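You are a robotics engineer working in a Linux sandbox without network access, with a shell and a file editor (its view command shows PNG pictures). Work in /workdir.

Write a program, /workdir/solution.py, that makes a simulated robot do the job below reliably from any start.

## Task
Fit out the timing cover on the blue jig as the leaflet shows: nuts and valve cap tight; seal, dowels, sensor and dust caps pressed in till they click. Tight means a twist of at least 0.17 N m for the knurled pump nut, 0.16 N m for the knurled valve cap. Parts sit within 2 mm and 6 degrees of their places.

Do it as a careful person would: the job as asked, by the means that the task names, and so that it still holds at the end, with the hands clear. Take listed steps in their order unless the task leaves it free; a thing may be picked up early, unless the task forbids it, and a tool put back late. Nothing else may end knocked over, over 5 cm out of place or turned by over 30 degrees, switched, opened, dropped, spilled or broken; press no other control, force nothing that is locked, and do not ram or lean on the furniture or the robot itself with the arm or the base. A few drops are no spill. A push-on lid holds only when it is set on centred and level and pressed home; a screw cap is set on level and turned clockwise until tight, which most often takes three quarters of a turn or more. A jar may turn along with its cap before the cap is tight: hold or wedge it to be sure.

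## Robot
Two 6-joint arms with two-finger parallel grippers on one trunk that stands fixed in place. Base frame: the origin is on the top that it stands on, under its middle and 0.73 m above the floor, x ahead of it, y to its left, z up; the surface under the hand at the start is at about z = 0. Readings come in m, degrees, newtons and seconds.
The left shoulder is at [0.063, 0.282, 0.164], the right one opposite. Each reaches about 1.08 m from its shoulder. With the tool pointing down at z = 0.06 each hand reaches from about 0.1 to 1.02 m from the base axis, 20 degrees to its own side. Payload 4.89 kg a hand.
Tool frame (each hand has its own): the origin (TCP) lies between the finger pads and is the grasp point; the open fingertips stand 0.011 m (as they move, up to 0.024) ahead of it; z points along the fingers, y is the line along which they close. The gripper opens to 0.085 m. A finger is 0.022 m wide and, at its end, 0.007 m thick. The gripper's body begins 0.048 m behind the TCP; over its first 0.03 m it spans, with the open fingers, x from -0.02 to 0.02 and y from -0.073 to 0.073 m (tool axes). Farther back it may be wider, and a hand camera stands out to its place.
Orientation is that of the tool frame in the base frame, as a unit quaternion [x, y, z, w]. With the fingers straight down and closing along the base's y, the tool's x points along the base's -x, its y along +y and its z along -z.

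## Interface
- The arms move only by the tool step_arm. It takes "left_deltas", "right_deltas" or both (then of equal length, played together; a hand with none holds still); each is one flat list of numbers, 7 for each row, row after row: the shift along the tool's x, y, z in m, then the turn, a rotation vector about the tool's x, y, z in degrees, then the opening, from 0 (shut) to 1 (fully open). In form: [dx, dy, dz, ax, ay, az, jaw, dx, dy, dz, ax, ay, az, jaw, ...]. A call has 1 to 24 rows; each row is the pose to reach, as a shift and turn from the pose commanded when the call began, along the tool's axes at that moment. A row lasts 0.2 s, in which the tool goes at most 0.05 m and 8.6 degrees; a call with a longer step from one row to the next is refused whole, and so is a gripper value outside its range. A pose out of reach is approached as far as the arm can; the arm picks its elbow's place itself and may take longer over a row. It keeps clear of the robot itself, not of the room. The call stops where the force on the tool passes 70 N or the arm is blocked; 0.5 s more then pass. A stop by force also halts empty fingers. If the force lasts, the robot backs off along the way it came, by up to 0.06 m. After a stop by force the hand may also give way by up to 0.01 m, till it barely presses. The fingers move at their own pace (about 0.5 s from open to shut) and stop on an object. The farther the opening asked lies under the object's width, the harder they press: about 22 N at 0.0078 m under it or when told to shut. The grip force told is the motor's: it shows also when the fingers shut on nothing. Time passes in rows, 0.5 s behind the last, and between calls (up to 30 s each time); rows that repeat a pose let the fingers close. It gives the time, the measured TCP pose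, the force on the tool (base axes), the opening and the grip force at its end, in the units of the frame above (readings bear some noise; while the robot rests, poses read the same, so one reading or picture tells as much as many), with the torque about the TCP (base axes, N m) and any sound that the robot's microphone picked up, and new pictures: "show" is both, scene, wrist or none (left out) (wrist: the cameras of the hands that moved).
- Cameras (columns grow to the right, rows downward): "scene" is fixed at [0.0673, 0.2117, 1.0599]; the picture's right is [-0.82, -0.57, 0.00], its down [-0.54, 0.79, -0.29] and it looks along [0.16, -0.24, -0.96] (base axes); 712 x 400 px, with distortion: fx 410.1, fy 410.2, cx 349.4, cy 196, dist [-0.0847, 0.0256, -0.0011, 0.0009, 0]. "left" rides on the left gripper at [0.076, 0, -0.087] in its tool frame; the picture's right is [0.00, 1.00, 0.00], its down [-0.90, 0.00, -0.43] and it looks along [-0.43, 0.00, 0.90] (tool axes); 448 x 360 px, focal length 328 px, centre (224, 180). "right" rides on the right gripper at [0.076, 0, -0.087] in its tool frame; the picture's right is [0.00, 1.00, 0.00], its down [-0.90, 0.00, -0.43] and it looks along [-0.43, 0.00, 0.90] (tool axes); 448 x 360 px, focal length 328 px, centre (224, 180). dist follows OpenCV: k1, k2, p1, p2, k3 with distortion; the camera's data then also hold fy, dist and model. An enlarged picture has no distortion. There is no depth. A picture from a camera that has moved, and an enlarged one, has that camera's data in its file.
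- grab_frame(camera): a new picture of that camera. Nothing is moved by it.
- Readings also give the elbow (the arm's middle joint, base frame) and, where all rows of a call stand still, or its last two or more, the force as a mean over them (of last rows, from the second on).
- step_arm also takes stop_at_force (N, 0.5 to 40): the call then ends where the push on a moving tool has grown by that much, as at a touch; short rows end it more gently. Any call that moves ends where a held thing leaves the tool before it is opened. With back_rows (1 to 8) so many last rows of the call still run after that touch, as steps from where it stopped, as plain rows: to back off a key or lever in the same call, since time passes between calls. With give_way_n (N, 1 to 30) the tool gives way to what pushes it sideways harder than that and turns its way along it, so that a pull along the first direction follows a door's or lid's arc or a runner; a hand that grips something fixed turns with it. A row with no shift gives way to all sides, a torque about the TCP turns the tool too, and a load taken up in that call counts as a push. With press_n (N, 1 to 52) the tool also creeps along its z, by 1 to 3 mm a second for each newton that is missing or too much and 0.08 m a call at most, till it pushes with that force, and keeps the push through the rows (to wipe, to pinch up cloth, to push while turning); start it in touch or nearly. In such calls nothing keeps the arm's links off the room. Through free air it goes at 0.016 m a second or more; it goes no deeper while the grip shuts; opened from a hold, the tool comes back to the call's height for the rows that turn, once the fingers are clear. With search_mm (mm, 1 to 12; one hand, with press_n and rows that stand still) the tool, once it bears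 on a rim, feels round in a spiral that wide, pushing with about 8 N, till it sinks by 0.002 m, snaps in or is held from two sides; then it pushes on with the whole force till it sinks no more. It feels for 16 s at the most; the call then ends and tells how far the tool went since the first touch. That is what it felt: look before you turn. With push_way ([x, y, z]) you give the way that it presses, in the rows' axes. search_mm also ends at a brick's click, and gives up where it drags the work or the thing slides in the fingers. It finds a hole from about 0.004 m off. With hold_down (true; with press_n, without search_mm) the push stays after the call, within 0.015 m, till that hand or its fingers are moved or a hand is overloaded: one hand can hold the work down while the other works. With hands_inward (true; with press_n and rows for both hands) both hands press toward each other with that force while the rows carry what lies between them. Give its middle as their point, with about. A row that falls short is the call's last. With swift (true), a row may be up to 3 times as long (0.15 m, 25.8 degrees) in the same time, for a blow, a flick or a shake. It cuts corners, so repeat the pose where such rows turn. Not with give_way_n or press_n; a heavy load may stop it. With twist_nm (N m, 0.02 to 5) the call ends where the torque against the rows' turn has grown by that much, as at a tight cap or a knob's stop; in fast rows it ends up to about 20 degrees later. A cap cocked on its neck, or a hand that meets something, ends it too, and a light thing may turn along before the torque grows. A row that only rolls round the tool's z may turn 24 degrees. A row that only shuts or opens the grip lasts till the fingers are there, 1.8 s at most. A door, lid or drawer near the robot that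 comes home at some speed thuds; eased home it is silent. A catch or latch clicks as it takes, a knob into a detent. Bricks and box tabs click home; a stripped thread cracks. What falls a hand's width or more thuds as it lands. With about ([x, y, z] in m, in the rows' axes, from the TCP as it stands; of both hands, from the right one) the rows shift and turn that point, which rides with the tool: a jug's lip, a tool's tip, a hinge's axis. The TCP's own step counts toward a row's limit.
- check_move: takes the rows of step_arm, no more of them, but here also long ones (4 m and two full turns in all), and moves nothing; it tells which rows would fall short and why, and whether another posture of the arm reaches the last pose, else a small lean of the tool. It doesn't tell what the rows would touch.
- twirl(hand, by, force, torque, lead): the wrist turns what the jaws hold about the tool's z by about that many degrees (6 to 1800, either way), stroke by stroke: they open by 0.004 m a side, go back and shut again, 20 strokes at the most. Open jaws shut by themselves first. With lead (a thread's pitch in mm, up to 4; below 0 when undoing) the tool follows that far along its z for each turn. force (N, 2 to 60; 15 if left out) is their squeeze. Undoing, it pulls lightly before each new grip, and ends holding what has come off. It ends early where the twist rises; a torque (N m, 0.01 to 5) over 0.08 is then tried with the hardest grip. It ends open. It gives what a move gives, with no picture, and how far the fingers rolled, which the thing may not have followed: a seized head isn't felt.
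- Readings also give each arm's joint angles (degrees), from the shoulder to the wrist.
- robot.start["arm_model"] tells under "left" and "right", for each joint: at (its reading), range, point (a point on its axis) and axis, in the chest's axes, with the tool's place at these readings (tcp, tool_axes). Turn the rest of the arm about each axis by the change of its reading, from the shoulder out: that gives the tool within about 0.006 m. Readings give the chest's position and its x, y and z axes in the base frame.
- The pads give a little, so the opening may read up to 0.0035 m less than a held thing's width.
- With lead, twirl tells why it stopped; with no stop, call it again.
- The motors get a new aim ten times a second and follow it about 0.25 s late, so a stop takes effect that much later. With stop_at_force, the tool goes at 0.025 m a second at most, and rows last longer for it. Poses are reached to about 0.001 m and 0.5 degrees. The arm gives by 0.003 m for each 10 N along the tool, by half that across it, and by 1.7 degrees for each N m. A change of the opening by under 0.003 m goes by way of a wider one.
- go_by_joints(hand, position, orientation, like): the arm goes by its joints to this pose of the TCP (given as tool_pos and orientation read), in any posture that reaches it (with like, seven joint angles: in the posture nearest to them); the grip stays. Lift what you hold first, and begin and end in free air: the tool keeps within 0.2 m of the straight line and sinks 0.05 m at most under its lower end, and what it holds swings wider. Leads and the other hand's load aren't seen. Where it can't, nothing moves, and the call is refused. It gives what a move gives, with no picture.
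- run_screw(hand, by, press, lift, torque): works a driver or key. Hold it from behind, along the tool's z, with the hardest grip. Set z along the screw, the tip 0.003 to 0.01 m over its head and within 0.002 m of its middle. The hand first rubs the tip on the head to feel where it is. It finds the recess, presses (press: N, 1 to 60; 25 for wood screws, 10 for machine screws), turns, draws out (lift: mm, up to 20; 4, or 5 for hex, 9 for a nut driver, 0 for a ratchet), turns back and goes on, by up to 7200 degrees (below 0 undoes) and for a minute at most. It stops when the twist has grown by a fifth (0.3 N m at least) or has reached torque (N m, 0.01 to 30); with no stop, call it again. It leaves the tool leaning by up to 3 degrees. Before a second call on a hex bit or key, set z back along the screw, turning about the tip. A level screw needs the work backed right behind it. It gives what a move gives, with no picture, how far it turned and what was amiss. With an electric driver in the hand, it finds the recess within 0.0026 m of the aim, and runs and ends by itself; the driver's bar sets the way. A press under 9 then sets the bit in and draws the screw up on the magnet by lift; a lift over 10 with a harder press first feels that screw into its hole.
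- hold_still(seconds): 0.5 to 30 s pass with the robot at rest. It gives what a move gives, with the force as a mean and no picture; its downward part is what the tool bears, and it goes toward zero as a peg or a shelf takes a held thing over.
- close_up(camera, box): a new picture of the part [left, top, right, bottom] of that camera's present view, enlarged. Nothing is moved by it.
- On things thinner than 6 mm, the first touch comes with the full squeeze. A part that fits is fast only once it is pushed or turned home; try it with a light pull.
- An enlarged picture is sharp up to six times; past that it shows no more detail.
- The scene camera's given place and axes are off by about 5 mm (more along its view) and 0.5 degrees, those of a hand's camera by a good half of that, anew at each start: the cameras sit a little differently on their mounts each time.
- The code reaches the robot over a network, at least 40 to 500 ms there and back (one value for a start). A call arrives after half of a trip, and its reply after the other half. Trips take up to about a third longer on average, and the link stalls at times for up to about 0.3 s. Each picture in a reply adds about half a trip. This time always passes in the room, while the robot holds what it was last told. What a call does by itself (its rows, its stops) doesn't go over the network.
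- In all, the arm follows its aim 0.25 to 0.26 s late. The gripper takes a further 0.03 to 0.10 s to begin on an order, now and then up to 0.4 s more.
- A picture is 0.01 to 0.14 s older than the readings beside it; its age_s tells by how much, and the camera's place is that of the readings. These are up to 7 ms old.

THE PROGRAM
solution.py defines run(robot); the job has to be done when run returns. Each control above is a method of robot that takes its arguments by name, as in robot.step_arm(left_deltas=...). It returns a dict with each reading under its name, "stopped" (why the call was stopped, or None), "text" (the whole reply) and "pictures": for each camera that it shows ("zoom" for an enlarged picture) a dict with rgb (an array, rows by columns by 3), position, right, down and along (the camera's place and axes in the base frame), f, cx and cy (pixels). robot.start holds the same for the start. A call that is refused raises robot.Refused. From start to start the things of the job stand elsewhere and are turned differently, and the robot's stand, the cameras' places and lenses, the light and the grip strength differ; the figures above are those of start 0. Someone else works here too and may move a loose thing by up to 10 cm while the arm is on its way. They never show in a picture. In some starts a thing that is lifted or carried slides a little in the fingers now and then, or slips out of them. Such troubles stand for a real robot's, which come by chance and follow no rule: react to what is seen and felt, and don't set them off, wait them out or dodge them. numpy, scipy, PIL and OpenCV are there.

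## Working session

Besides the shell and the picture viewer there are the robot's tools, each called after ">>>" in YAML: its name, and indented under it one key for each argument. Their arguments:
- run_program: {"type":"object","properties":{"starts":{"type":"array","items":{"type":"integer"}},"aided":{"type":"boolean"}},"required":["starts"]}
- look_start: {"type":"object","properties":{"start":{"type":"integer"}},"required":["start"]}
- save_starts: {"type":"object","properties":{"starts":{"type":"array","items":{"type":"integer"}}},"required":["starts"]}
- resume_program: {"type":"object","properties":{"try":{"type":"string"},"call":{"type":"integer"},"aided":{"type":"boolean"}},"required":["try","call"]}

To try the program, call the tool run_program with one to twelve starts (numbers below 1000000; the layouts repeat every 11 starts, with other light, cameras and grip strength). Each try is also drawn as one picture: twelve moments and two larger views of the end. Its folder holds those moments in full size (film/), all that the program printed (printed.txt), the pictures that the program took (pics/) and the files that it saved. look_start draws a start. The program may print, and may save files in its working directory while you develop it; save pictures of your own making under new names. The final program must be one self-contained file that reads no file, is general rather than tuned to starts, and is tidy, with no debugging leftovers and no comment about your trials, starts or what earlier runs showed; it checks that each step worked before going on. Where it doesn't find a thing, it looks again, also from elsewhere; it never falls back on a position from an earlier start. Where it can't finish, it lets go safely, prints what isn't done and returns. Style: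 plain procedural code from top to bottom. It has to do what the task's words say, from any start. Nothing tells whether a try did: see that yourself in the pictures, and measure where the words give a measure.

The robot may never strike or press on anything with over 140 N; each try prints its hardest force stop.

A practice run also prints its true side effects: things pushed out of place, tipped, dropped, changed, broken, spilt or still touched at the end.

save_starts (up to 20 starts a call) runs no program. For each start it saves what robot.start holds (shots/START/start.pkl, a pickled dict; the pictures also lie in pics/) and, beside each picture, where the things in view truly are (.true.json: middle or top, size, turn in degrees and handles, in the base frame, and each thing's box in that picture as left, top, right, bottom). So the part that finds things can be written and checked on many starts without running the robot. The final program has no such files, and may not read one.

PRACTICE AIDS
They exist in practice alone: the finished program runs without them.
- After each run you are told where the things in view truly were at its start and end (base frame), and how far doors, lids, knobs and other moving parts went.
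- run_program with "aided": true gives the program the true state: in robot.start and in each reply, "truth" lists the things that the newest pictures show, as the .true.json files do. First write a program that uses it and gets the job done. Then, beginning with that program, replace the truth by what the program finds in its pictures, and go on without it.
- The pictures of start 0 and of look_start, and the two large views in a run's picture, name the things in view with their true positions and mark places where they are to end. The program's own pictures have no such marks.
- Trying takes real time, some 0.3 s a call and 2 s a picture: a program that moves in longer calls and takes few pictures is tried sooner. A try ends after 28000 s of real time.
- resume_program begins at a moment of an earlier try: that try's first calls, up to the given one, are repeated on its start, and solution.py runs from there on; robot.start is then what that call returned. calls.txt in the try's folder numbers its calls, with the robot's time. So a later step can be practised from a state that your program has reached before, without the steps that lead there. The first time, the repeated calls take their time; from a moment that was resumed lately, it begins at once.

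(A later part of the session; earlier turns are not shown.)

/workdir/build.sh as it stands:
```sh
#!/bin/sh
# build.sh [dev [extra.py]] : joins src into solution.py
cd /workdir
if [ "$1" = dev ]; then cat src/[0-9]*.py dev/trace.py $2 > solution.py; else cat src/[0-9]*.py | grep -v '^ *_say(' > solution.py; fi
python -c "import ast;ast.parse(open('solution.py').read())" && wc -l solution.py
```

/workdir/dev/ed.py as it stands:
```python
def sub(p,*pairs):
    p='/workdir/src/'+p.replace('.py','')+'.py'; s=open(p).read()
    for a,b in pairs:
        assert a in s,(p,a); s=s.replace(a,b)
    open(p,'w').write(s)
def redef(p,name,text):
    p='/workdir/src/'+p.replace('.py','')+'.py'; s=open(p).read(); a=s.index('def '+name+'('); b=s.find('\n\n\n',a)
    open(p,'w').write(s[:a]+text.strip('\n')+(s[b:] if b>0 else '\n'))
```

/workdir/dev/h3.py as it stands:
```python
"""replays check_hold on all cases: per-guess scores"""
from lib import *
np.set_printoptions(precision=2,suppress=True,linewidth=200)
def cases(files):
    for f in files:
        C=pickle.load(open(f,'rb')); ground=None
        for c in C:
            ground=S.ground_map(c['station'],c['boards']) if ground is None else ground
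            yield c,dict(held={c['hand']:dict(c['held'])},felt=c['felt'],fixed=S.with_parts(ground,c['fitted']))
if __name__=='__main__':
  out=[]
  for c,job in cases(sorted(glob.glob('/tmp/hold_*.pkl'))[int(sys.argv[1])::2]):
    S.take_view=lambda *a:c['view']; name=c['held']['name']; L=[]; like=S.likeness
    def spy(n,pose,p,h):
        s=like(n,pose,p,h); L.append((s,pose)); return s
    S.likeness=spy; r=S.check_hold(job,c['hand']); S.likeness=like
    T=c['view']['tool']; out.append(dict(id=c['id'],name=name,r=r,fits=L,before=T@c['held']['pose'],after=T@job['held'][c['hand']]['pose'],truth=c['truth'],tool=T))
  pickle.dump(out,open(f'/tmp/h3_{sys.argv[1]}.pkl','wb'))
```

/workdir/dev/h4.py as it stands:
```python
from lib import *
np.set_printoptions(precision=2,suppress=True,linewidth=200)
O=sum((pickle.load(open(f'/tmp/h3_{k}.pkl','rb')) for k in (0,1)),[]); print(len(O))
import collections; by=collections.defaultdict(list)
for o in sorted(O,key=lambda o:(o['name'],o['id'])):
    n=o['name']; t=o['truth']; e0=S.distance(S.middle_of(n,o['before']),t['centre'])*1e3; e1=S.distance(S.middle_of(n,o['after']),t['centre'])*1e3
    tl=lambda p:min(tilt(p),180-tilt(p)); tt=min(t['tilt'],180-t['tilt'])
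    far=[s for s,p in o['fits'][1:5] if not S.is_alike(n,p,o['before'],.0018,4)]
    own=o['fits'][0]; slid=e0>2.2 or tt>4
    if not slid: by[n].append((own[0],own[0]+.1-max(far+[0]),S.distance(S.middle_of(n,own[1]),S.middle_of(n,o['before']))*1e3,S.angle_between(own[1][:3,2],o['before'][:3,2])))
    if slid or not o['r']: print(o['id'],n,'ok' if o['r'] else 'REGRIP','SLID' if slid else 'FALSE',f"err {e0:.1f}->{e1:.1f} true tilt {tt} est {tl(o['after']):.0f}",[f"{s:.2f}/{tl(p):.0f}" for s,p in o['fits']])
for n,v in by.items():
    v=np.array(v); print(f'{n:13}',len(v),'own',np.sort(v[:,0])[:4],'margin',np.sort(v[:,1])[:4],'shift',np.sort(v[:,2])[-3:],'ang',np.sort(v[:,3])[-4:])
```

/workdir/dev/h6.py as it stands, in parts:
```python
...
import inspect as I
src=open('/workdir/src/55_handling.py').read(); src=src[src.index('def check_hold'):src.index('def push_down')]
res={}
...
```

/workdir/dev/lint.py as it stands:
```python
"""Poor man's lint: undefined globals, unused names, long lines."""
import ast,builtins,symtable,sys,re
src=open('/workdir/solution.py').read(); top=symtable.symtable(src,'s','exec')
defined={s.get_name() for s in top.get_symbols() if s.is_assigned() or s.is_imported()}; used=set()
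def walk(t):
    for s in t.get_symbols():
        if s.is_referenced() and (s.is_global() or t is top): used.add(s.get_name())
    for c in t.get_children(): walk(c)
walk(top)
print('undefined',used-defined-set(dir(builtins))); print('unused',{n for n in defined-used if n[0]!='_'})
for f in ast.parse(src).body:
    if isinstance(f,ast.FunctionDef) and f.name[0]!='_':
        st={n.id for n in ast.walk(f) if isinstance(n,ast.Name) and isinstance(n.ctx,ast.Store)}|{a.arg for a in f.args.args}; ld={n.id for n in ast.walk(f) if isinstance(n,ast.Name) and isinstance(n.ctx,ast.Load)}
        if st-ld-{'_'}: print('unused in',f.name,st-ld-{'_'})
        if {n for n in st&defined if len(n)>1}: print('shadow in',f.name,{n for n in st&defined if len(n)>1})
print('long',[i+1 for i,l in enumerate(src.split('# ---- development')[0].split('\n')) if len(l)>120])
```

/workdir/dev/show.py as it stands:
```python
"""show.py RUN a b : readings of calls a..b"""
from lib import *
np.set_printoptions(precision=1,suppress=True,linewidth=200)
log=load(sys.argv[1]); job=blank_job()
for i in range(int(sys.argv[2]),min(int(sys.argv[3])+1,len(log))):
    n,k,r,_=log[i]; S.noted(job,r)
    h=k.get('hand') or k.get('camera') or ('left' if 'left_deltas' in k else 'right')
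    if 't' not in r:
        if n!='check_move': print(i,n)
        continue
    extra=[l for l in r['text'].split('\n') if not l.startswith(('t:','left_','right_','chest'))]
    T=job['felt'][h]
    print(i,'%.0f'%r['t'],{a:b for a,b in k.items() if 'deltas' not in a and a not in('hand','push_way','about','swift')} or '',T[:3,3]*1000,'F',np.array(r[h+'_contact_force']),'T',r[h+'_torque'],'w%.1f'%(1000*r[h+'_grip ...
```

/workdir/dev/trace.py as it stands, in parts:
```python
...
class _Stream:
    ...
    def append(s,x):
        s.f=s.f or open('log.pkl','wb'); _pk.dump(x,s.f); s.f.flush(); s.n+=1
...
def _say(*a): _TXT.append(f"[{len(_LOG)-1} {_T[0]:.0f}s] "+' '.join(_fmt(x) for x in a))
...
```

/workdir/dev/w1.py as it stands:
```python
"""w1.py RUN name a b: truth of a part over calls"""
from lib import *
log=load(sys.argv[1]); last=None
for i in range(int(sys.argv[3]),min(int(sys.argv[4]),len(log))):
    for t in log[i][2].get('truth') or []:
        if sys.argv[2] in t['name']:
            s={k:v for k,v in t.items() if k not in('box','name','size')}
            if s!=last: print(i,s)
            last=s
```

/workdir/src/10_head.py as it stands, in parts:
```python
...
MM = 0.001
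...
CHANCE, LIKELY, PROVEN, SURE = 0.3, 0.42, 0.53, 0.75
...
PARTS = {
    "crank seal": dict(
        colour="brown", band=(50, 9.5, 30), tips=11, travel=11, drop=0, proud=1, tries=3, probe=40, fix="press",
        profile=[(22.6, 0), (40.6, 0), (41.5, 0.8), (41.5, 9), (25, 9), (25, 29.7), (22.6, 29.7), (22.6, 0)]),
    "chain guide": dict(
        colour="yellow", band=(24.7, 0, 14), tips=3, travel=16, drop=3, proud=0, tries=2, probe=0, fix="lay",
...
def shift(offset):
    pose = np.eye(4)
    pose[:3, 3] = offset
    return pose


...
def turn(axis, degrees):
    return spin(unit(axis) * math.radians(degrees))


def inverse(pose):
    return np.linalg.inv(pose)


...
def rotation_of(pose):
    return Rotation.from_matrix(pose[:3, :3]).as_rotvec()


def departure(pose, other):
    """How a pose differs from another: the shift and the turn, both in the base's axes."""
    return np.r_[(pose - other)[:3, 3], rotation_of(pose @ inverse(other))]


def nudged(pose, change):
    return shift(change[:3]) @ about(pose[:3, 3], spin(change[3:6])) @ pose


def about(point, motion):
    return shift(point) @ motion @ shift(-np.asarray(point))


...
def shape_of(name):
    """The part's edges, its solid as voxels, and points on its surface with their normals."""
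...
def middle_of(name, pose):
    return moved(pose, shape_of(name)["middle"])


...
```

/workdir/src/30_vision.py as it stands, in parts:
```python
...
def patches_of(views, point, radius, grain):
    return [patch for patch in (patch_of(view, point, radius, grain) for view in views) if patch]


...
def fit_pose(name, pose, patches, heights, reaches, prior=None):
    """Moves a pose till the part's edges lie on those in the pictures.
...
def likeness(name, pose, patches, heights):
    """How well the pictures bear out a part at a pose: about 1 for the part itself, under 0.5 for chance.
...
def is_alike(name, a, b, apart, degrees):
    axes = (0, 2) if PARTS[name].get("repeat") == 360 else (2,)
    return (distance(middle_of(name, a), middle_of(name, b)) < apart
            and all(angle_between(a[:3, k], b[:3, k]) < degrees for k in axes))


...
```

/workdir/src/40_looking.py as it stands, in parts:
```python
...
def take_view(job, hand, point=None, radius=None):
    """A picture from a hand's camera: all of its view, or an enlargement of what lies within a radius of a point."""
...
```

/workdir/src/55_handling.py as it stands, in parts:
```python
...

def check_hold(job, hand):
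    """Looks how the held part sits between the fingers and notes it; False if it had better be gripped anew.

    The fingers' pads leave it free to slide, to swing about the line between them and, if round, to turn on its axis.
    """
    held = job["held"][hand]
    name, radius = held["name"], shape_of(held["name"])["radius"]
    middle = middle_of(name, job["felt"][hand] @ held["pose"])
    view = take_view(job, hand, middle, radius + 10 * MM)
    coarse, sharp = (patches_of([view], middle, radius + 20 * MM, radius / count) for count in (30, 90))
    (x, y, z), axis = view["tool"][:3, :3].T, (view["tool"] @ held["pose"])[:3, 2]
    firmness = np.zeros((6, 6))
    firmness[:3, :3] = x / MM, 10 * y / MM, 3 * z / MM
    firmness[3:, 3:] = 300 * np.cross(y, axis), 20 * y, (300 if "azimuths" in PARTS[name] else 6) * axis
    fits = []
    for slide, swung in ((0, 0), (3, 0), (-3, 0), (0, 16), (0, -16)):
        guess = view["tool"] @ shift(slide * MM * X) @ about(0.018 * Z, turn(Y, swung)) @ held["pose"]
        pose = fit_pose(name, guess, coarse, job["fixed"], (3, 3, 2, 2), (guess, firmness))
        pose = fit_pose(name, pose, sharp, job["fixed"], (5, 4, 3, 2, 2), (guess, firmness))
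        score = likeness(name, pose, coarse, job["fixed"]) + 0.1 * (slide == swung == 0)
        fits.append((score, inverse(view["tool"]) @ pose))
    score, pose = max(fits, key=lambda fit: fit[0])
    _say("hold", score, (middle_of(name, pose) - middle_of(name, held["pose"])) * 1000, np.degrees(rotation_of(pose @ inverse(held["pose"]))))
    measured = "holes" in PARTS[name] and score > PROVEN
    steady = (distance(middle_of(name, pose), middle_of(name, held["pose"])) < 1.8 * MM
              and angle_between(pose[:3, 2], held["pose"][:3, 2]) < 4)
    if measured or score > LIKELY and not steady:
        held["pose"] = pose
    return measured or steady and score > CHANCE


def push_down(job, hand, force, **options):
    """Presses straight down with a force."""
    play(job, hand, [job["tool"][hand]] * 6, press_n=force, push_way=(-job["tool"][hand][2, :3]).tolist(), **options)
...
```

```bash
cd /workdir/dev; cp -r ../src /tmp/src_018; python - <<'E'
from ed import *
redef('55_handling','check_hold','''def check_hold(job, hand):
    """Looks how the held part sits between the fingers and notes it; False if it had better be gripped anew.

    The fingers' pads leave it free to slide, to swing about the line between them and, if round, to turn on its axis.
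    One picture tells a round part's tilt poorly, so only half of it is believed: put down so, it stands either way.
    """
    held = job["held"][hand]
    name, radius, plate = held["name"], shape_of(held["name"])["radius"], "holes" in PARTS[held["name"]]
    middle = middle_of(name, job["felt"][hand] @ held["pose"])
    view = take_view(job, hand, middle, radius + 10 * MM)
    coarse, sharp = (patches_of([view], middle, radius + 20 * MM, radius / count) for count in (30, 90))
    (x, y, z), axis = view["tool"][:3, :3].T, (view["tool"] @ held["pose"])[:3, 2]
    firmness = np.zeros((6, 6))
    firmness[:3, :3] = x / MM, 10 * y / MM, 3 * z / MM
    firmness[3:5, 3:] = 300 * np.cross(y, axis), (300 if "azimuths" in PARTS[name] else 6) * axis
    fits = []
    for slide, swung in ((0, 0), (3, 0), (-3, 0), (0, 16), (0, -16)):
        unmoved = slide == swung == 0
        firmness[5, 3:] = (100 if plate and unmoved else 20) * y
        guess = view["tool"] @ shift(slide * MM * X) @ about(0.018 * Z, turn(Y, swung)) @ held["pose"]
        pose = fit_pose(name, guess, coarse, job["fixed"], (3, 3, 2, 2), (guess, firmness))
        pose = fit_pose(name, pose, sharp, job["fixed"], (5, 4, 3, 2, 2), (guess, firmness))
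        fits.append((likeness(name, pose, coarse, job["fixed"]) + 0.17 * unmoved, inverse(view["tool"]) @ pose))
    score, pose = max(fits, key=lambda fit: fit[0])
    _say("hold", score, (middle_of(name, pose) - middle_of(name, held["pose"])) * 1000, np.degrees(rotation_of(pose @ inverse(held["pose"]))))
    if plate and score > PROVEN:
        held["pose"] = pose
        return True
    steady = is_alike(name, pose, held["pose"], 1.8 * MM, 4)
    if score > LIKELY and not steady:
        held["pose"] = nudged(held["pose"], departure(pose, held["pose"]) / 2)
    return steady and score > CHANCE
''')
E
(python h3.py 0 & python h3.py 1; wait); python h4.py | grep -v "flange ok SLID.*est [012] "
```

```text
446
013_42:159 chain guide ok SLID err 2.6->0.4 true tilt 1 est 0 ['0.91/0', '0.90/1', '0.91/0', '0.60/12', '0.78/3']
013_40:160 crank seal ok SLID err 2.3->2.3 true tilt 1 est 0 ['0.64/1', '0.64/1', '0.64/1', '0.53/9', '0.42/17']
014_47:1428 dowel ok SLID err 2.2->2.2 true tilt 0 est 0 ['0.78/2', '0.80/2', '-0.01/2', '0.80/23', '0.54/12']
014_45:194 pump liner REGRIP SLID err 2.9->2.2 true tilt 23 est 11 ['0.32/5', '0.25/6', '0.25/1', '0.58/21', '0.16/18']
014_48:219 pump liner REGRIP SLID err 1.9->1.2 true tilt 17 est 9 ['0.35/2', '0.52/4', '0.49/9', '0.39/11', '0.69/17']
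014_48:254 pump liner REGRIP SLID err 1.9->1.3 true tilt 22 est 10 ['0.32/4', '0.21/3', '0.32/3', '0.63/21', '0.19/22']
014_49:407 pump nut REGRIP FALSE err 1.8->1.6 true tilt 4 est 2 ['0.80/4', '0.80/4', '0.82/4', '0.85/4', '0.52/17']
013_37:473 valve piston REGRIP FALSE err 0.3->1.3 true tilt 0 est 7 ['0.33/2', '0.46/0', '0.30/0', '0.52/14', '0.25/10']
013_43:646 valve piston REGRIP FALSE err 0.6->0.7 true tilt 0 est 3 ['0.42/6', '0.38/2', '0.37/2', '0.51/12', '0.39/11']
014_54:448 valve piston REGRIP FALSE err 0.1->1.0 true tilt 0 est 3 ['0.58/6', '0.44/0', '0.39/2', '0.50/12', '0.31/14']
chain guide   33 own [0.66 0.84 0.86 0.86] margin [-0.    0.1   0.13  0.2 ] shift [0.67 0.69 1.79] ang [0.9  1.62 1.68 1.77]
crank seal    22 own [0.46 0.48 0.5  0.51] margin [0.06 0.07 0.07 0.08] shift [0.59 0.75 1.15] ang [0.36 1.62 1.93 2.31]
crank sensor  30 own [0.31 0.34 0.35 0.39] margin [0.03 0.08 0.1  0.1 ] shift [0.86 0.9  1.28] ang [1.3  1.51 1.77 2.82]
dowel         57 own [0.62 0.64 0.65 0.68] margin [-0.05  0.04  0.04  0.05] shift [1.02 1.19 1.37] ang [1.69 1.83 1.94 2.07]
dust cap      55 own [0.54 0.6  0.62 0.67] margin [0.12 0.13 0.14 0.14] shift [0.72 0.73 0.73] ang [1.54 1.57 1.6  1.75]
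pump liner    41 own [0.46 0.47 0.47 0.48] margin [0.15 0.16 0.19 0.2 ] shift [0.69 0.8  0.8 ] ang [1.3  1.4  1.43 1.6 ]
pump nut      45 own [0.75 0.78 0.8  0.8 ] margin [0.06 0.2  0.21 0.25] shift [0.56 0.6  0.74] ang [0.57 0.82 0.83 4.35]
pump rotor    31 own [0.25 0.28 0.3  0.31] margin [-0.01  0.02  0.03  0.03] shift [0.71 1.13 1.15] ang [1.23 1.31 2.69 2.86]
valve cap     29 own [0.6  0.6  0.72 0.73] margin [0.11 0.11 0.11 0.14] shift [0.36 0.57 1.02] ang [2.36 2.38 2.39 2.59]
valve piston  33 own [0.33 0.33 0.36 0.4 ] margin [-0.08 -0.06 -0.04  0.  ] shift [0.85 2.13 2.14] ang [2.24 2.81 6.1  6.35]
valve spring  29 own [0.49 0.57 0.59 0.6 ] margin [0.03 0.05 0.08 0.09] shift [0.63 0.64 0.77] ang [2.82 3.02 3.1  3.14]
```

```bash
cd /workdir; python dev/show.py 018_start303 700 710 | cut -c1-200;  python dev/show.py 018_start303 838 853 | cut -c1-200; grep -E "^\[8[3-5][0-9] " runs/018_start303/trace.txt | cut -c1-230; python dev/w1.py 018_start303 dowel 846 851 | sort -u -k2
```

```text
700 1292  [ 469.9 -166.3   91. ] F [0.6 0.4 0.5] T [0.05, -0.01, -0.02] w26.0 j6 68 right joints allow a turn about the tool's z of: [100.0, -240.0]
701 1294 {'stop_at_force': 4} [ 469.8 -165.6   70.5] F [ 0.3 -0.2 -0.2] T [-0.02, 0.0, -0.01] w26.0 j6 68 right joints allow a turn about the tool's z of: [100.0, -240.0]
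702 close_up
703 1298 {'stop_at_force': 4} [ 463.3 -135.5   38.6] F [ 0.4 -0.4  0.4] T [0.0, -0.01, 0.0] w26.0 j6 73 right joints allow a turn about the tool's z of: [100.0, -240.0]
704 1300  [ 463.3 -135.6   38.5] F [0.3 0.1 0.6] T [0.0, 0.02, 0.0] w12.1 j6 73 right joints allow a turn about the tool's z of: [100.0, -240.0]
705 1304 {'stop_at_force': 12} [ 463.  -135.6   99.8] F [-0.1  0.7 -1.4] T [-0.02, 0.01, 0.01] w12.1 j6 73 right joints allow a turn about the tool's z of: [100.0, -240.0]
707 1308  [ 473.3 -170.1  111.6] F [ 0.1 -0.9 -0.8] T [0.03, 0.01, 0.01] w0.0 j6 5 right joints allow a turn about the tool's z of: [170.0, -180.0] | stopped in row 15 (right hand): the held thing lef
708 1310  [ 473.4 -170.2  111.5] F [-0.9  0.1 -0.4] T [0.01, 0.05, -0.01] w26.0 j6 5 right joints allow a turn about the tool's z of: [170.0, -180.0]
709 1312 {'stop_at_force': 12} [ 472.7 -187.3  134.6] F [ 0.8 -0.8  0.1] T [0.0, -0.02, -0.01] w26.0 j6 1 right joints allow a turn about the tool's z of: [170.0, -170.0]
710 1314  [ 472.6 -187.2  134.5] F [ 0.6 -0.3  0.3] T [-0.03, 0.03, -0.02] w85.2 j6 1 right joints allow a turn about the tool's z of: [170.0, -170.0]
838 1555  [ 460.7 -194.2  116. ] F [ 0.1 -0.9 -0.3] T [0.02, -0.02, 0.02] w85.2 j6 -9 right joints allow a turn about the tool's z of: [180.0, -160.0]
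839 close_up
841 1560  [ 495.4 -190.2  123.4] F [0.2 0.1 0.3] T [-0.02, 0.0, -0.06] w85.2 j6 -88 right joints allow a turn about the tool's z of: [260.0, -80.0]
842 close_up
844 1576  [ 504.1 -142.    89.6] F [ 0.   0.2 -0.8] T [0.0, 0.02, -0.04] w39.9 j6 -160 right joints allow a turn about the tool's z of: [330.0, -10.0]
845 1578 {'stop_at_force': 4} [ 505.1 -142.5   81.3] F [-0.4  0.6  0.7] T [-0.03, -0.01, -0.05] w39.9 j6 -160 right joints allow a turn about the tool's z of: [330.0, -10.0]
846 close_up
847 1582 {'stop_at_force': 4} [ 523.5 -143.    40.2] F [ 0.3  0.6 -0.1] T [0.03, -0.03, 0.01] w39.9 j6 -161 right joints allow a turn about the tool's z of: [330.0, -10.0]
848 1584  [ 523.2 -143.    39.2] F [-0.1 -0.2 -0.3] T [0.01, -0.02, 0.02] w0.1 j6 -161 right joints allow a turn about the tool's z of: [330.0, -10.0]
849 1586  [ 523.2 -143.    39.2] F [ 0.1  0.3 -0.4] T [0.03, 0.0, -0.05] w40.1 j6 -161 right joints allow a turn about the tool's z of: [330.0, -10.0]
850 1589 {'stop_at_force': 12} [ 513.1 -142.   100.4] F [ 1.1  0.9 -0.3] T [-0.01, 0.02, 0.02] w40.1 j6 -160 right joints allow a turn about the tool's z of: [330.0, -10.0]
852 1592  [ 490.9 -143.2   98.7] F [ 0.  -1.1  0.3] T [-0.02, -0.02, 0.03] w85.0 j6 -160 right joints allow a turn about the tool's z of: [330.0, -10.0]
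853 close_up
[833 1549s] inspect <dowel 0.30 [514.0, -36.0, 29.0] T0.0> -> None (from 828, cpu 1.2)
[842 1560s] inspect <dowel 0.30 [494.0, -182.0, 29.0] T0.0> -> <dowel 0.80 [537.2, -143.5, 16.4] T88.9> (from 834, cpu 3.6)
[842 1560s] plans_for <dowel 0.80 [537.2, -143.5, 16.4] T88.9> [99, -36, 40.6000] -> [<plan right pitch0 w26 tilt90 grip49.9 cost103.9 put0.3 dropNone strokeNone> ..4] (from 843, cpu 11.5)
[845 1578s]    step_arm {'stop_at_force': 4} [505.1, -142.5, 81.3] F [-0.4, 0.6, 0.7] Tz -0.0500 w 0.0399 
[847 1582s]    step_arm {'stop_at_force': 4} [523.5, -143.0, 40.2] F [0.3, 0.6, -0.1] Tz 0.0100 w 0.0399 
[850 1589s]    step_arm {'stop_at_force': 12} [513.1, -142.0, 100.4] F [1.1, 0.9, -0.3] Tz 0.0200 w 0.0401 
[850 1589s] pick_up <dowel 0.80 [537.2, -143.5, 16.4] T88.9> <plan right pitch0 w26 tilt90 grip49.9 cost103.9 put0.3 dropNone strokeNone> -> False (from 846, cpu 0.1)
[856 1596s] inspect <dowel 0.80 [537.2, -143.5, 16.4] T88.9> -> <dowel 0.77 [539.8, -151.1, 13.1] T90.4> (from 851, cpu 1.3)
[856 1596s] plans_for <dowel 0.77 [539.8, -151.1, 13.1] T90.4> [99, -36, 40.6000] -> [] (from 857, cpu 11.3)
[856 1596s] fit_step dowel [99, -36, 40.6000] -> False (from 564, cpu 180.6)
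[856 1596s] maxrss 367 cpu 459
846 {'centre': [0.501, 0.237, 0.013], 'yaw': -65.0, 'tilt': 0, 'foot_top_z': [0.0, 0.026]}
846 {'centre': [0.539, -0.143, 0.015], 'yaw': 0.0, 'tilt': 90, 'foot_top_z': [0.007, 0.023]}
849 {'centre': [0.54, -0.151, 0.013], 'yaw': -1.0, 'tilt': 91, 'foot_top_z': [0.004, 0.022]}
848 {'centre': [0.54, -0.151, 0.014], 'yaw': 0.0, 'tilt': 90, 'foot_top_z': [0.005, 0.022]}
```

```bash
cd /workdir; sed -n 420,610p src/30_vision.py; sed -n 286,382p src/10_head.py
```

```text
def pieces_of(rings):
    """Middles and runs of the pieces of some closed rings."""
    starts, ends = np.vstack(rings), np.vstack([np.roll(ring, -1, axis=0) for ring in rings])
    return (starts + ends) / 2, ends - starts


def fit_flat(pose, rings, views, reaches):
    """Slides and turns level outlines on the bench till they lie on the edges in the pictures."""
    points, runs = pieces_of(rings)
    patches = patches_of(views, pose[:3, 3], 0.3, 1.3 * MM)
    for reach in reaches:
        normal, right = np.diag([0.02 ** -2, 0.02 ** -2, 0.1 ** -2]), np.zeros(3)
        for patch in patches:
            placed = moved(pose, points)
            shown = sample(patch["open"], project(patch, placed))
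            misses, weights, slopes, *_ = match_edges(patch, placed, runs @ pose[:3, :3].T, shown, reach, 0)
            rows = np.column_stack([slopes[:, :2], np.cross(placed - pose[:3, 3], slopes)[:, 2]])
            normal += (rows.T * weights) @ rows
            right += (rows.T * weights) @ misses
        step = np.linalg.solve(normal, right)
        pose = shift(np.r_[step[:2], 0]) @ pose @ spin(Z * step[2])
    return pose


def boss_rings():
    return [level_points(circle(x, y, radius, 20 + 2 * int(radius)), top)
            for x, y, top, *radii in BOSSES for radius in radii]


def find_cover(views):
    """The cover's pose from the blue that the jig shows around it, or None."""
    blue = mosaic(views, [colour_match(view["rgb"], view["grey"], "pale blue") for view in views], 20 * MM, 5 * MM)
    frame = np.array(JIG) + 25 * np.sign(JIG)
    share, pose = best_placement(2 * blue - 1, 5 * MM, [(frame, -0.5), (JIG, 1), (COVER, -0.5)], range(0, 360, 3))
    if share < 0.5:
        return None
    pose = fit_flat(pose, [level_points(subdivided(JIG, 5), JIG_TOP), level_points(subdivided(COVER, 5), COVER_TOP)],
                    views, (8, 6, 4))
    return fit_flat(pose, boss_rings(), views, (4, 3, 3, 2))


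def find_boards(views, cover):
    """The poses of the pale boards beside the jig."""
    pale = [np.clip(np.log((view["rgb"] / view["grey"]).min(2) + 0.01) / 0.15 - 1.6, -1, 1) for view in views]
    evidence = mosaic(views, pale, BOARD_TOP * MM, 5 * MM)
    points = map_points(blank_map(5 * MM), 5 * MM)
    boards = []
    while len(boards) < 3:
        evidence[ground_map(cover, boards)[cells_of(points)] > 0] = -1
        frame = np.array(BOARD) + 20 * np.sign(BOARD)
        share, pose = best_placement(evidence, 5 * MM, [(frame, -2), (BOARD, 1)], range(0, 180, 3))
        if share < 0.5:
            break
        boards.append(fit_flat(pose, [level_points(subdivided(BOARD, 5), BOARD_TOP)], views, (6, 4, 3, 2, 2)))
    return boards


def fit_lens(lens, cover, views):
    """Adjusts a camera's mounting and the cover's pose together; also gives the share of the cover's edges met."""
    points, runs = pieces_of(boss_rings())
    mount, scale, share = lens["mount"], lens["scale"], 0.0
    firmness = np.array([1, 1, 1e-6, 1e-6, 1e-6, 1] + [5 * MM] * 3 + [0.01] * 3 + [0.003]) ** -2.0
    rounds = [(1.2, 3, 10)] * 3 + [(1.2, 2, 2)] * 2 + [(0.6, 3, 0), (0.6, 2, 0)] + [(0.3, 1.5, 0)] * 3
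    for grain, reach, slide in rounds:
        error = inverse(MOUNT) @ mount
        strayed = np.r_[0, 0, cover[2, 3], np.cross(Z, cover[:3, 2]), error[:3, 3], rotation_of(error), scale - 1]
        normal, right, met = np.diag(firmness), -firmness * strayed, []
        placed = moved(cover, points)
        posed = [dict(view, camera=view["tool"] @ mount, f=view["given f"] * scale) for view in views]
        for patch in patches_of(posed, moved(cover, Z * COVER_TOP * MM), 0.4, grain * MM):
            shown = sample(patch["open"], project(patch, placed)) > 0.99
            misses, weights, slopes, _, hits = match_edges(patch, placed, runs @ cover[:3, :3].T, shown, reach, slide)
            local, local_slopes = moved(inverse(patch["camera"]), placed), slopes @ patch["camera"][:3, :3]
            rows = np.column_stack([slopes, np.cross(placed - cover[:3, 3], slopes), -local_slopes,
                                    -np.cross(local, local_slopes), (local_slopes * local)[:, :2].sum(1)])
            normal += (rows.T * weights) @ rows
            right += (rows.T * weights) @ misses
            met.extend((hits * (abs(misses) < 2))[shown])
        step = np.linalg.solve(normal, right)
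        cover = nudged(cover, step)
        mount, scale, share = mount @ shift(step[6:9]) @ spin(step[9:12]), scale + step[12], sum(met) / max(len(met), 1)
    return dict(lens, mount=mount, scale=scale), cover, share


# ------------------------------------------------------------------------------------------------ spotting parts

def likely_spots(views, heights, wanted):
    """For each colour, the places near the wanted points where a part of it may lie, the most striking first.

    Coloured parts show by their colour; black and steel ones by edges that the height map does not explain.
    """
    cell = 2 * MM
    region = blank_map(cell)
    region[cells_of(wanted, cell)] = 1
    region = cv2.dilate(region, np.ones((21, 21))) > 0
    points = map_points(heights[::2, ::2], cell)
    padded = cv2.dilate(heights, np.ones((11, 11)))
    smooth = (padded == cv2.erode(heights, np.ones((11, 11))))[::2, ::2]
    sums = {colour: np.zeros((2,) + region.shape, np.float32) for colour in {part["colour"] for part in PARTS.values()}}
    for view in views:
        framed = region & (sample(view["open"], project(view, points)) > 0)
        busy = (patch_of(view, moved(view["camera"], 0.4 * Z), 1.0, 0.1 * MM)["marks"] ** 2).sum(2) ** 2
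        busy = sample(busy, project(view, points[framed]))
        bare = smooth[framed] & in_sight(view, points[framed], padded)
        raised = points[framed] + 12 * MM * Z
        rgb, shown = sample(view["rgb"], project(view, raised)), in_sight(view, raised, heights)
        for colour, total in sums.items():
            evidence = (busy, bare) if colour in GREYS else (colour_match(rgb, view["grey"], colour), shown)
            total[:, framed] += evidence[0] * evidence[1], evidence[1]
    spots = {}
    for colour, (total, count) in sums.items():
        heat = cv2.GaussianBlur(total / np.maximum(count, 1), (0, 0), 4)
        peaks = (heat == cv2.dilate(heat, np.ones((15, 15)))) & (heat > 0.05)
        spots[colour] = (points + 12 * MM * Z)[peaks][np.argsort(-heat[peaks])[:50]]
    return spots


def nooks(heights, wanted):
    """The wanted points that lie too close to a step for a part there to stand out, also at the level of its foot."""
    high, low = (change(heights, np.ones((size, size)))[cells_of(wanted)]
                 for change, size in ((cv2.dilate, 31), (cv2.erode, 17)))
    sunk = np.column_stack([wanted[:, :2], low])
    return np.vstack([wanted[high > wanted[:, 2] + 5 * MM], sunk[low < wanted[:, 2] - 5 * MM]])


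def spot_parts(names, views, heights, wanted, spots, known, mistaken):
    """Likely sightings of the named parts near the wanted points, other than the known parts and past mistakes.

    Parts that stand upright at the likely spots are sought first, and the rest only while some are missing.
    """
    found = []
    for (upright, hidden), name in itertools.product([(True, False), (False, False), (True, True), (False, True)],
                                                     sorted(set(names), key=search_order)):
        colour, shape = PARTS[name]["colour"], shape_of(name)
        if not is_missing(name, names, found):
            continue
        for spot in nooks(heights, wanted) + shape["middle"] if hidden else spots[colour]:
            taken = known + [part for part in found if part["score"] > SURE]
            if any(covers(part, spot, 8 * MM) for part in taken) or not shows_colour(views, heights, spot, colour):
                continue
            part = locate(name, views, heights, spot, 8 * MM + 0.8 * (7 * MM if hidden else shape["radius"]), upright)
            twins = twins_of(part, found)
            if (part["score"] > max([LIKELY] + [other["score"] for other in twins])
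                    and not any(overlap(part, other) for other in taken) and not twins_of(part, mistaken)):
                found = without(found, twins) + [part]
    found.sort(key=lambda part: -part["score"])
    return [part for k, part in enumerate(found) if part["score"] > PROVEN or is_missing(part["name"], names, found)
            and sum(other["name"] == part["name"] for other in found[:k]) < 4]


def is_missing(name, names, parts):
    return sum(part["name"] == name and part["score"] > PROVEN for part in parts) < names.count(name)


def shows_colour(views, heights, spot, colour):
    around = spot + np.vstack([level_points(circle(0, 0, radius, 12), 0) for radius in (3, 8, 14)])
    return any(colour_match(sample(view["rgb"], project(view, around[in_sight(view, around + 15 * MM * Z, heights)])),
                            view["grey"], colour).sum() > 2 for view in views)


def without(parts, unwanted):
    return [part for part in parts if not any(part is other for other in unwanted)]


def search_order(name):
    """Coloured parts come before grey ones and large before small, as a piece of one may look like another."""
    return is_grey(name), -shape_of(name)["radius"]


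def covers(part, point, margin):
    """Whether a part lies within a margin of a point, seen from above."""
    points = moved(part["pose"], shape_of(part["name"])["surface"][:500])
    return np.linalg.norm((points - point)[:, :2], axis=1).min() < margin


def twins_of(part, others):
    return [other for other in others if other["name"] == part["name"] and overlap(part, other)]


def overlap(a, b):
    """Whether two sightings claim much the same piece of the bench."""
    hulls = [cv2.convexHull(np.float32(moved(part["pose"], shape_of(part["name"])["surface"][:500])[:, :2] / MM))
             for part in (a, b)]
    return cv2.intersectConvexConvex(*hulls)[0] > 0.3 * min(cv2.contourArea(hull) for hull in hulls)


                layer = np.zeros(solid.shape[:2], np.uint8)
                solid[:, :, k] ^= cv2.fillPoly(layer, [np.int32(ring[:, 1::-1] * 16)], 1, shift=4) > 0
    core = ndimage.binary_erosion(solid)
    crust = np.random.default_rng(0).permutation(np.argwhere(solid & ~core))
    slopes = np.stack(np.gradient(ndimage.gaussian_filter(solid.astype(np.float32), 1)), -1)
    edges = np.vstack([edges_of(skin) for skin in skins])
    creases = (edges[:, 2] * edges[:, 3]).sum(1) < 0.8
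    creases |= abs(edges[:, 0, 2] - PARTS[name].get("groove", -1) * MM) < 1e-6
    height = corners[:, 2].max()
    return dict(edges=edges, creases=creases, core=core, low=low, grain=grain,
                surface=low + crust * grain, normals=-unit(slopes[tuple(crust.T)]), height=height,
                middle=Z * height / 2, radius=np.linalg.norm(corners - Z * height / 2, axis=1).max())


def is_inside(shape, points):
    index = np.clip(np.rint((points - shape["low"]) / shape["grain"]).astype(int), 0, np.array(shape["core"].shape) - 1)
    return shape["core"][index[..., 0], index[..., 1], index[..., 2]]


def is_exposed(shape, points, eye):
    """Which points of a part the part itself does not hide from an eye in its own frame."""
    steps = np.arange(1.0 * MM, 2 * shape["radius"], 1.2 * MM)
    return ~is_inside(shape, points[:, None] + unit(eye - points)[:, None] * steps[:, None]).any(1)


def is_grey(name):
    return PARTS[name]["colour"] in GREYS


def upended(name, pose):
    return pose @ about(shape_of(name)["middle"], turn(Y, 180))


def middle_of(name, pose):
    return moved(pose, shape_of(name)["middle"])


# ------------------------------------------------------------------------------------------------- height maps

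def cells_of(points, cell=MM):
    index = ((np.asarray(points)[..., :2] - MAP_CORNER) / cell + 0.5).astype(int)
    index = np.clip(index, 0, np.rint(MAP_SIZE / cell).astype(int) - 1)
    return index[..., 0], index[..., 1]


def blank_map(cell=MM):
    return np.zeros(np.rint(MAP_SIZE / cell).astype(int), np.float32)


def map_points(heights, cell):
    rows, columns = np.indices(heights.shape)
    return np.stack([MAP_CORNER[0] + rows * cell, MAP_CORNER[1] + columns * cell, heights], -1)


def paint(heights, pose, outline, top):
    rows, columns = cells_of(moved(pose, level_points(outline, 0)))
    cv2.fillPoly(heights, [np.column_stack([columns, rows]).astype(np.int32)], top * MM)


def ground_map(cover, boards):
    """Heights of all that is not a part: boards, jig, cover, leaflet, wall and the stations to either side."""
    heights = blank_map()
    for board in boards:
        paint(heights, board, BOARD, BOARD_TOP)
    paint(heights, cover, JIG, JIG_TOP)
    paint(heights, cover, COVER, COVER_TOP)
    heights[cv2.erode(heights, np.ones((11, 11))) > COVER_FLOOR * MM] = COVER_FLOOR * MM
    for outline in RIBS + [circle(0, 0, DISH_RADIUS)]:
        paint(heights, cover, outline, RIB_TOP)
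    for x, y, top, radius, *_ in sorted(BOSSES + STUMPS, key=lambda boss: boss[2]) + HOLLOWS:
        paint(heights, cover, circle(x, y, radius), top)
    for x, y, top, radius in FEET:
        paint(heights, np.eye(4), circle(x, y, radius), top)
    rows, columns = np.ogrid[:heights.shape[0], :heights.shape[1]]
    x, y = (np.float32(a * rows + offset / MM) + np.float32(b * columns)
            for a, b, _, offset in (inverse(cover) @ shift(np.r_[MAP_CORNER, 0]))[:2])
    beyond = (y < BENCH_SIDES[0] - 20) | (y > BENCH_SIDES[1] + 100)
    sloped = (x > LEAFLET_FOOT) & (beyond | (y > LEAFLET_SIDES[0]) & (y < LEAFLET_SIDES[1]))
    heights[sloped] = np.minimum((x[sloped] - LEAFLET_FOOT) / LEAFLET_RUN, 1) * LEAFLET_TOP * MM + 12 * MM
    heights[beyond] = np.maximum(heights[beyond], np.where(abs(y[beyond]) > 720, 0.12, 0.045))
    heights[x > WALL] = 2.0
    return heights


def with_parts(heights, parts):
    heights = heights.copy()
    for part in parts:
        points = moved(part["pose"], shape_of(part["name"])["surface"])
        np.maximum.at(heights, cells_of(points), points[:, 2].astype(np.float32))
    return heights


def gap_under(heights, points):
    return float((points[..., 2] - heights[cells_of(points)]).min())
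```

```bash
cd /workdir; ./build.sh && python dev/lint.py; cp solution.py /tmp/solution_019.py; ./build.sh dev; df -h /workdir | tail -1; du -sh runs
```

```text
2116 solution.py
undefined set()
unused {'run'}
shadow in edges_of {'run'}
shadow in joints_for {'run'}
long []
2195 solution.py
/dev/vda        252G  8.7G   73G  11% /
6.5G	runs
```

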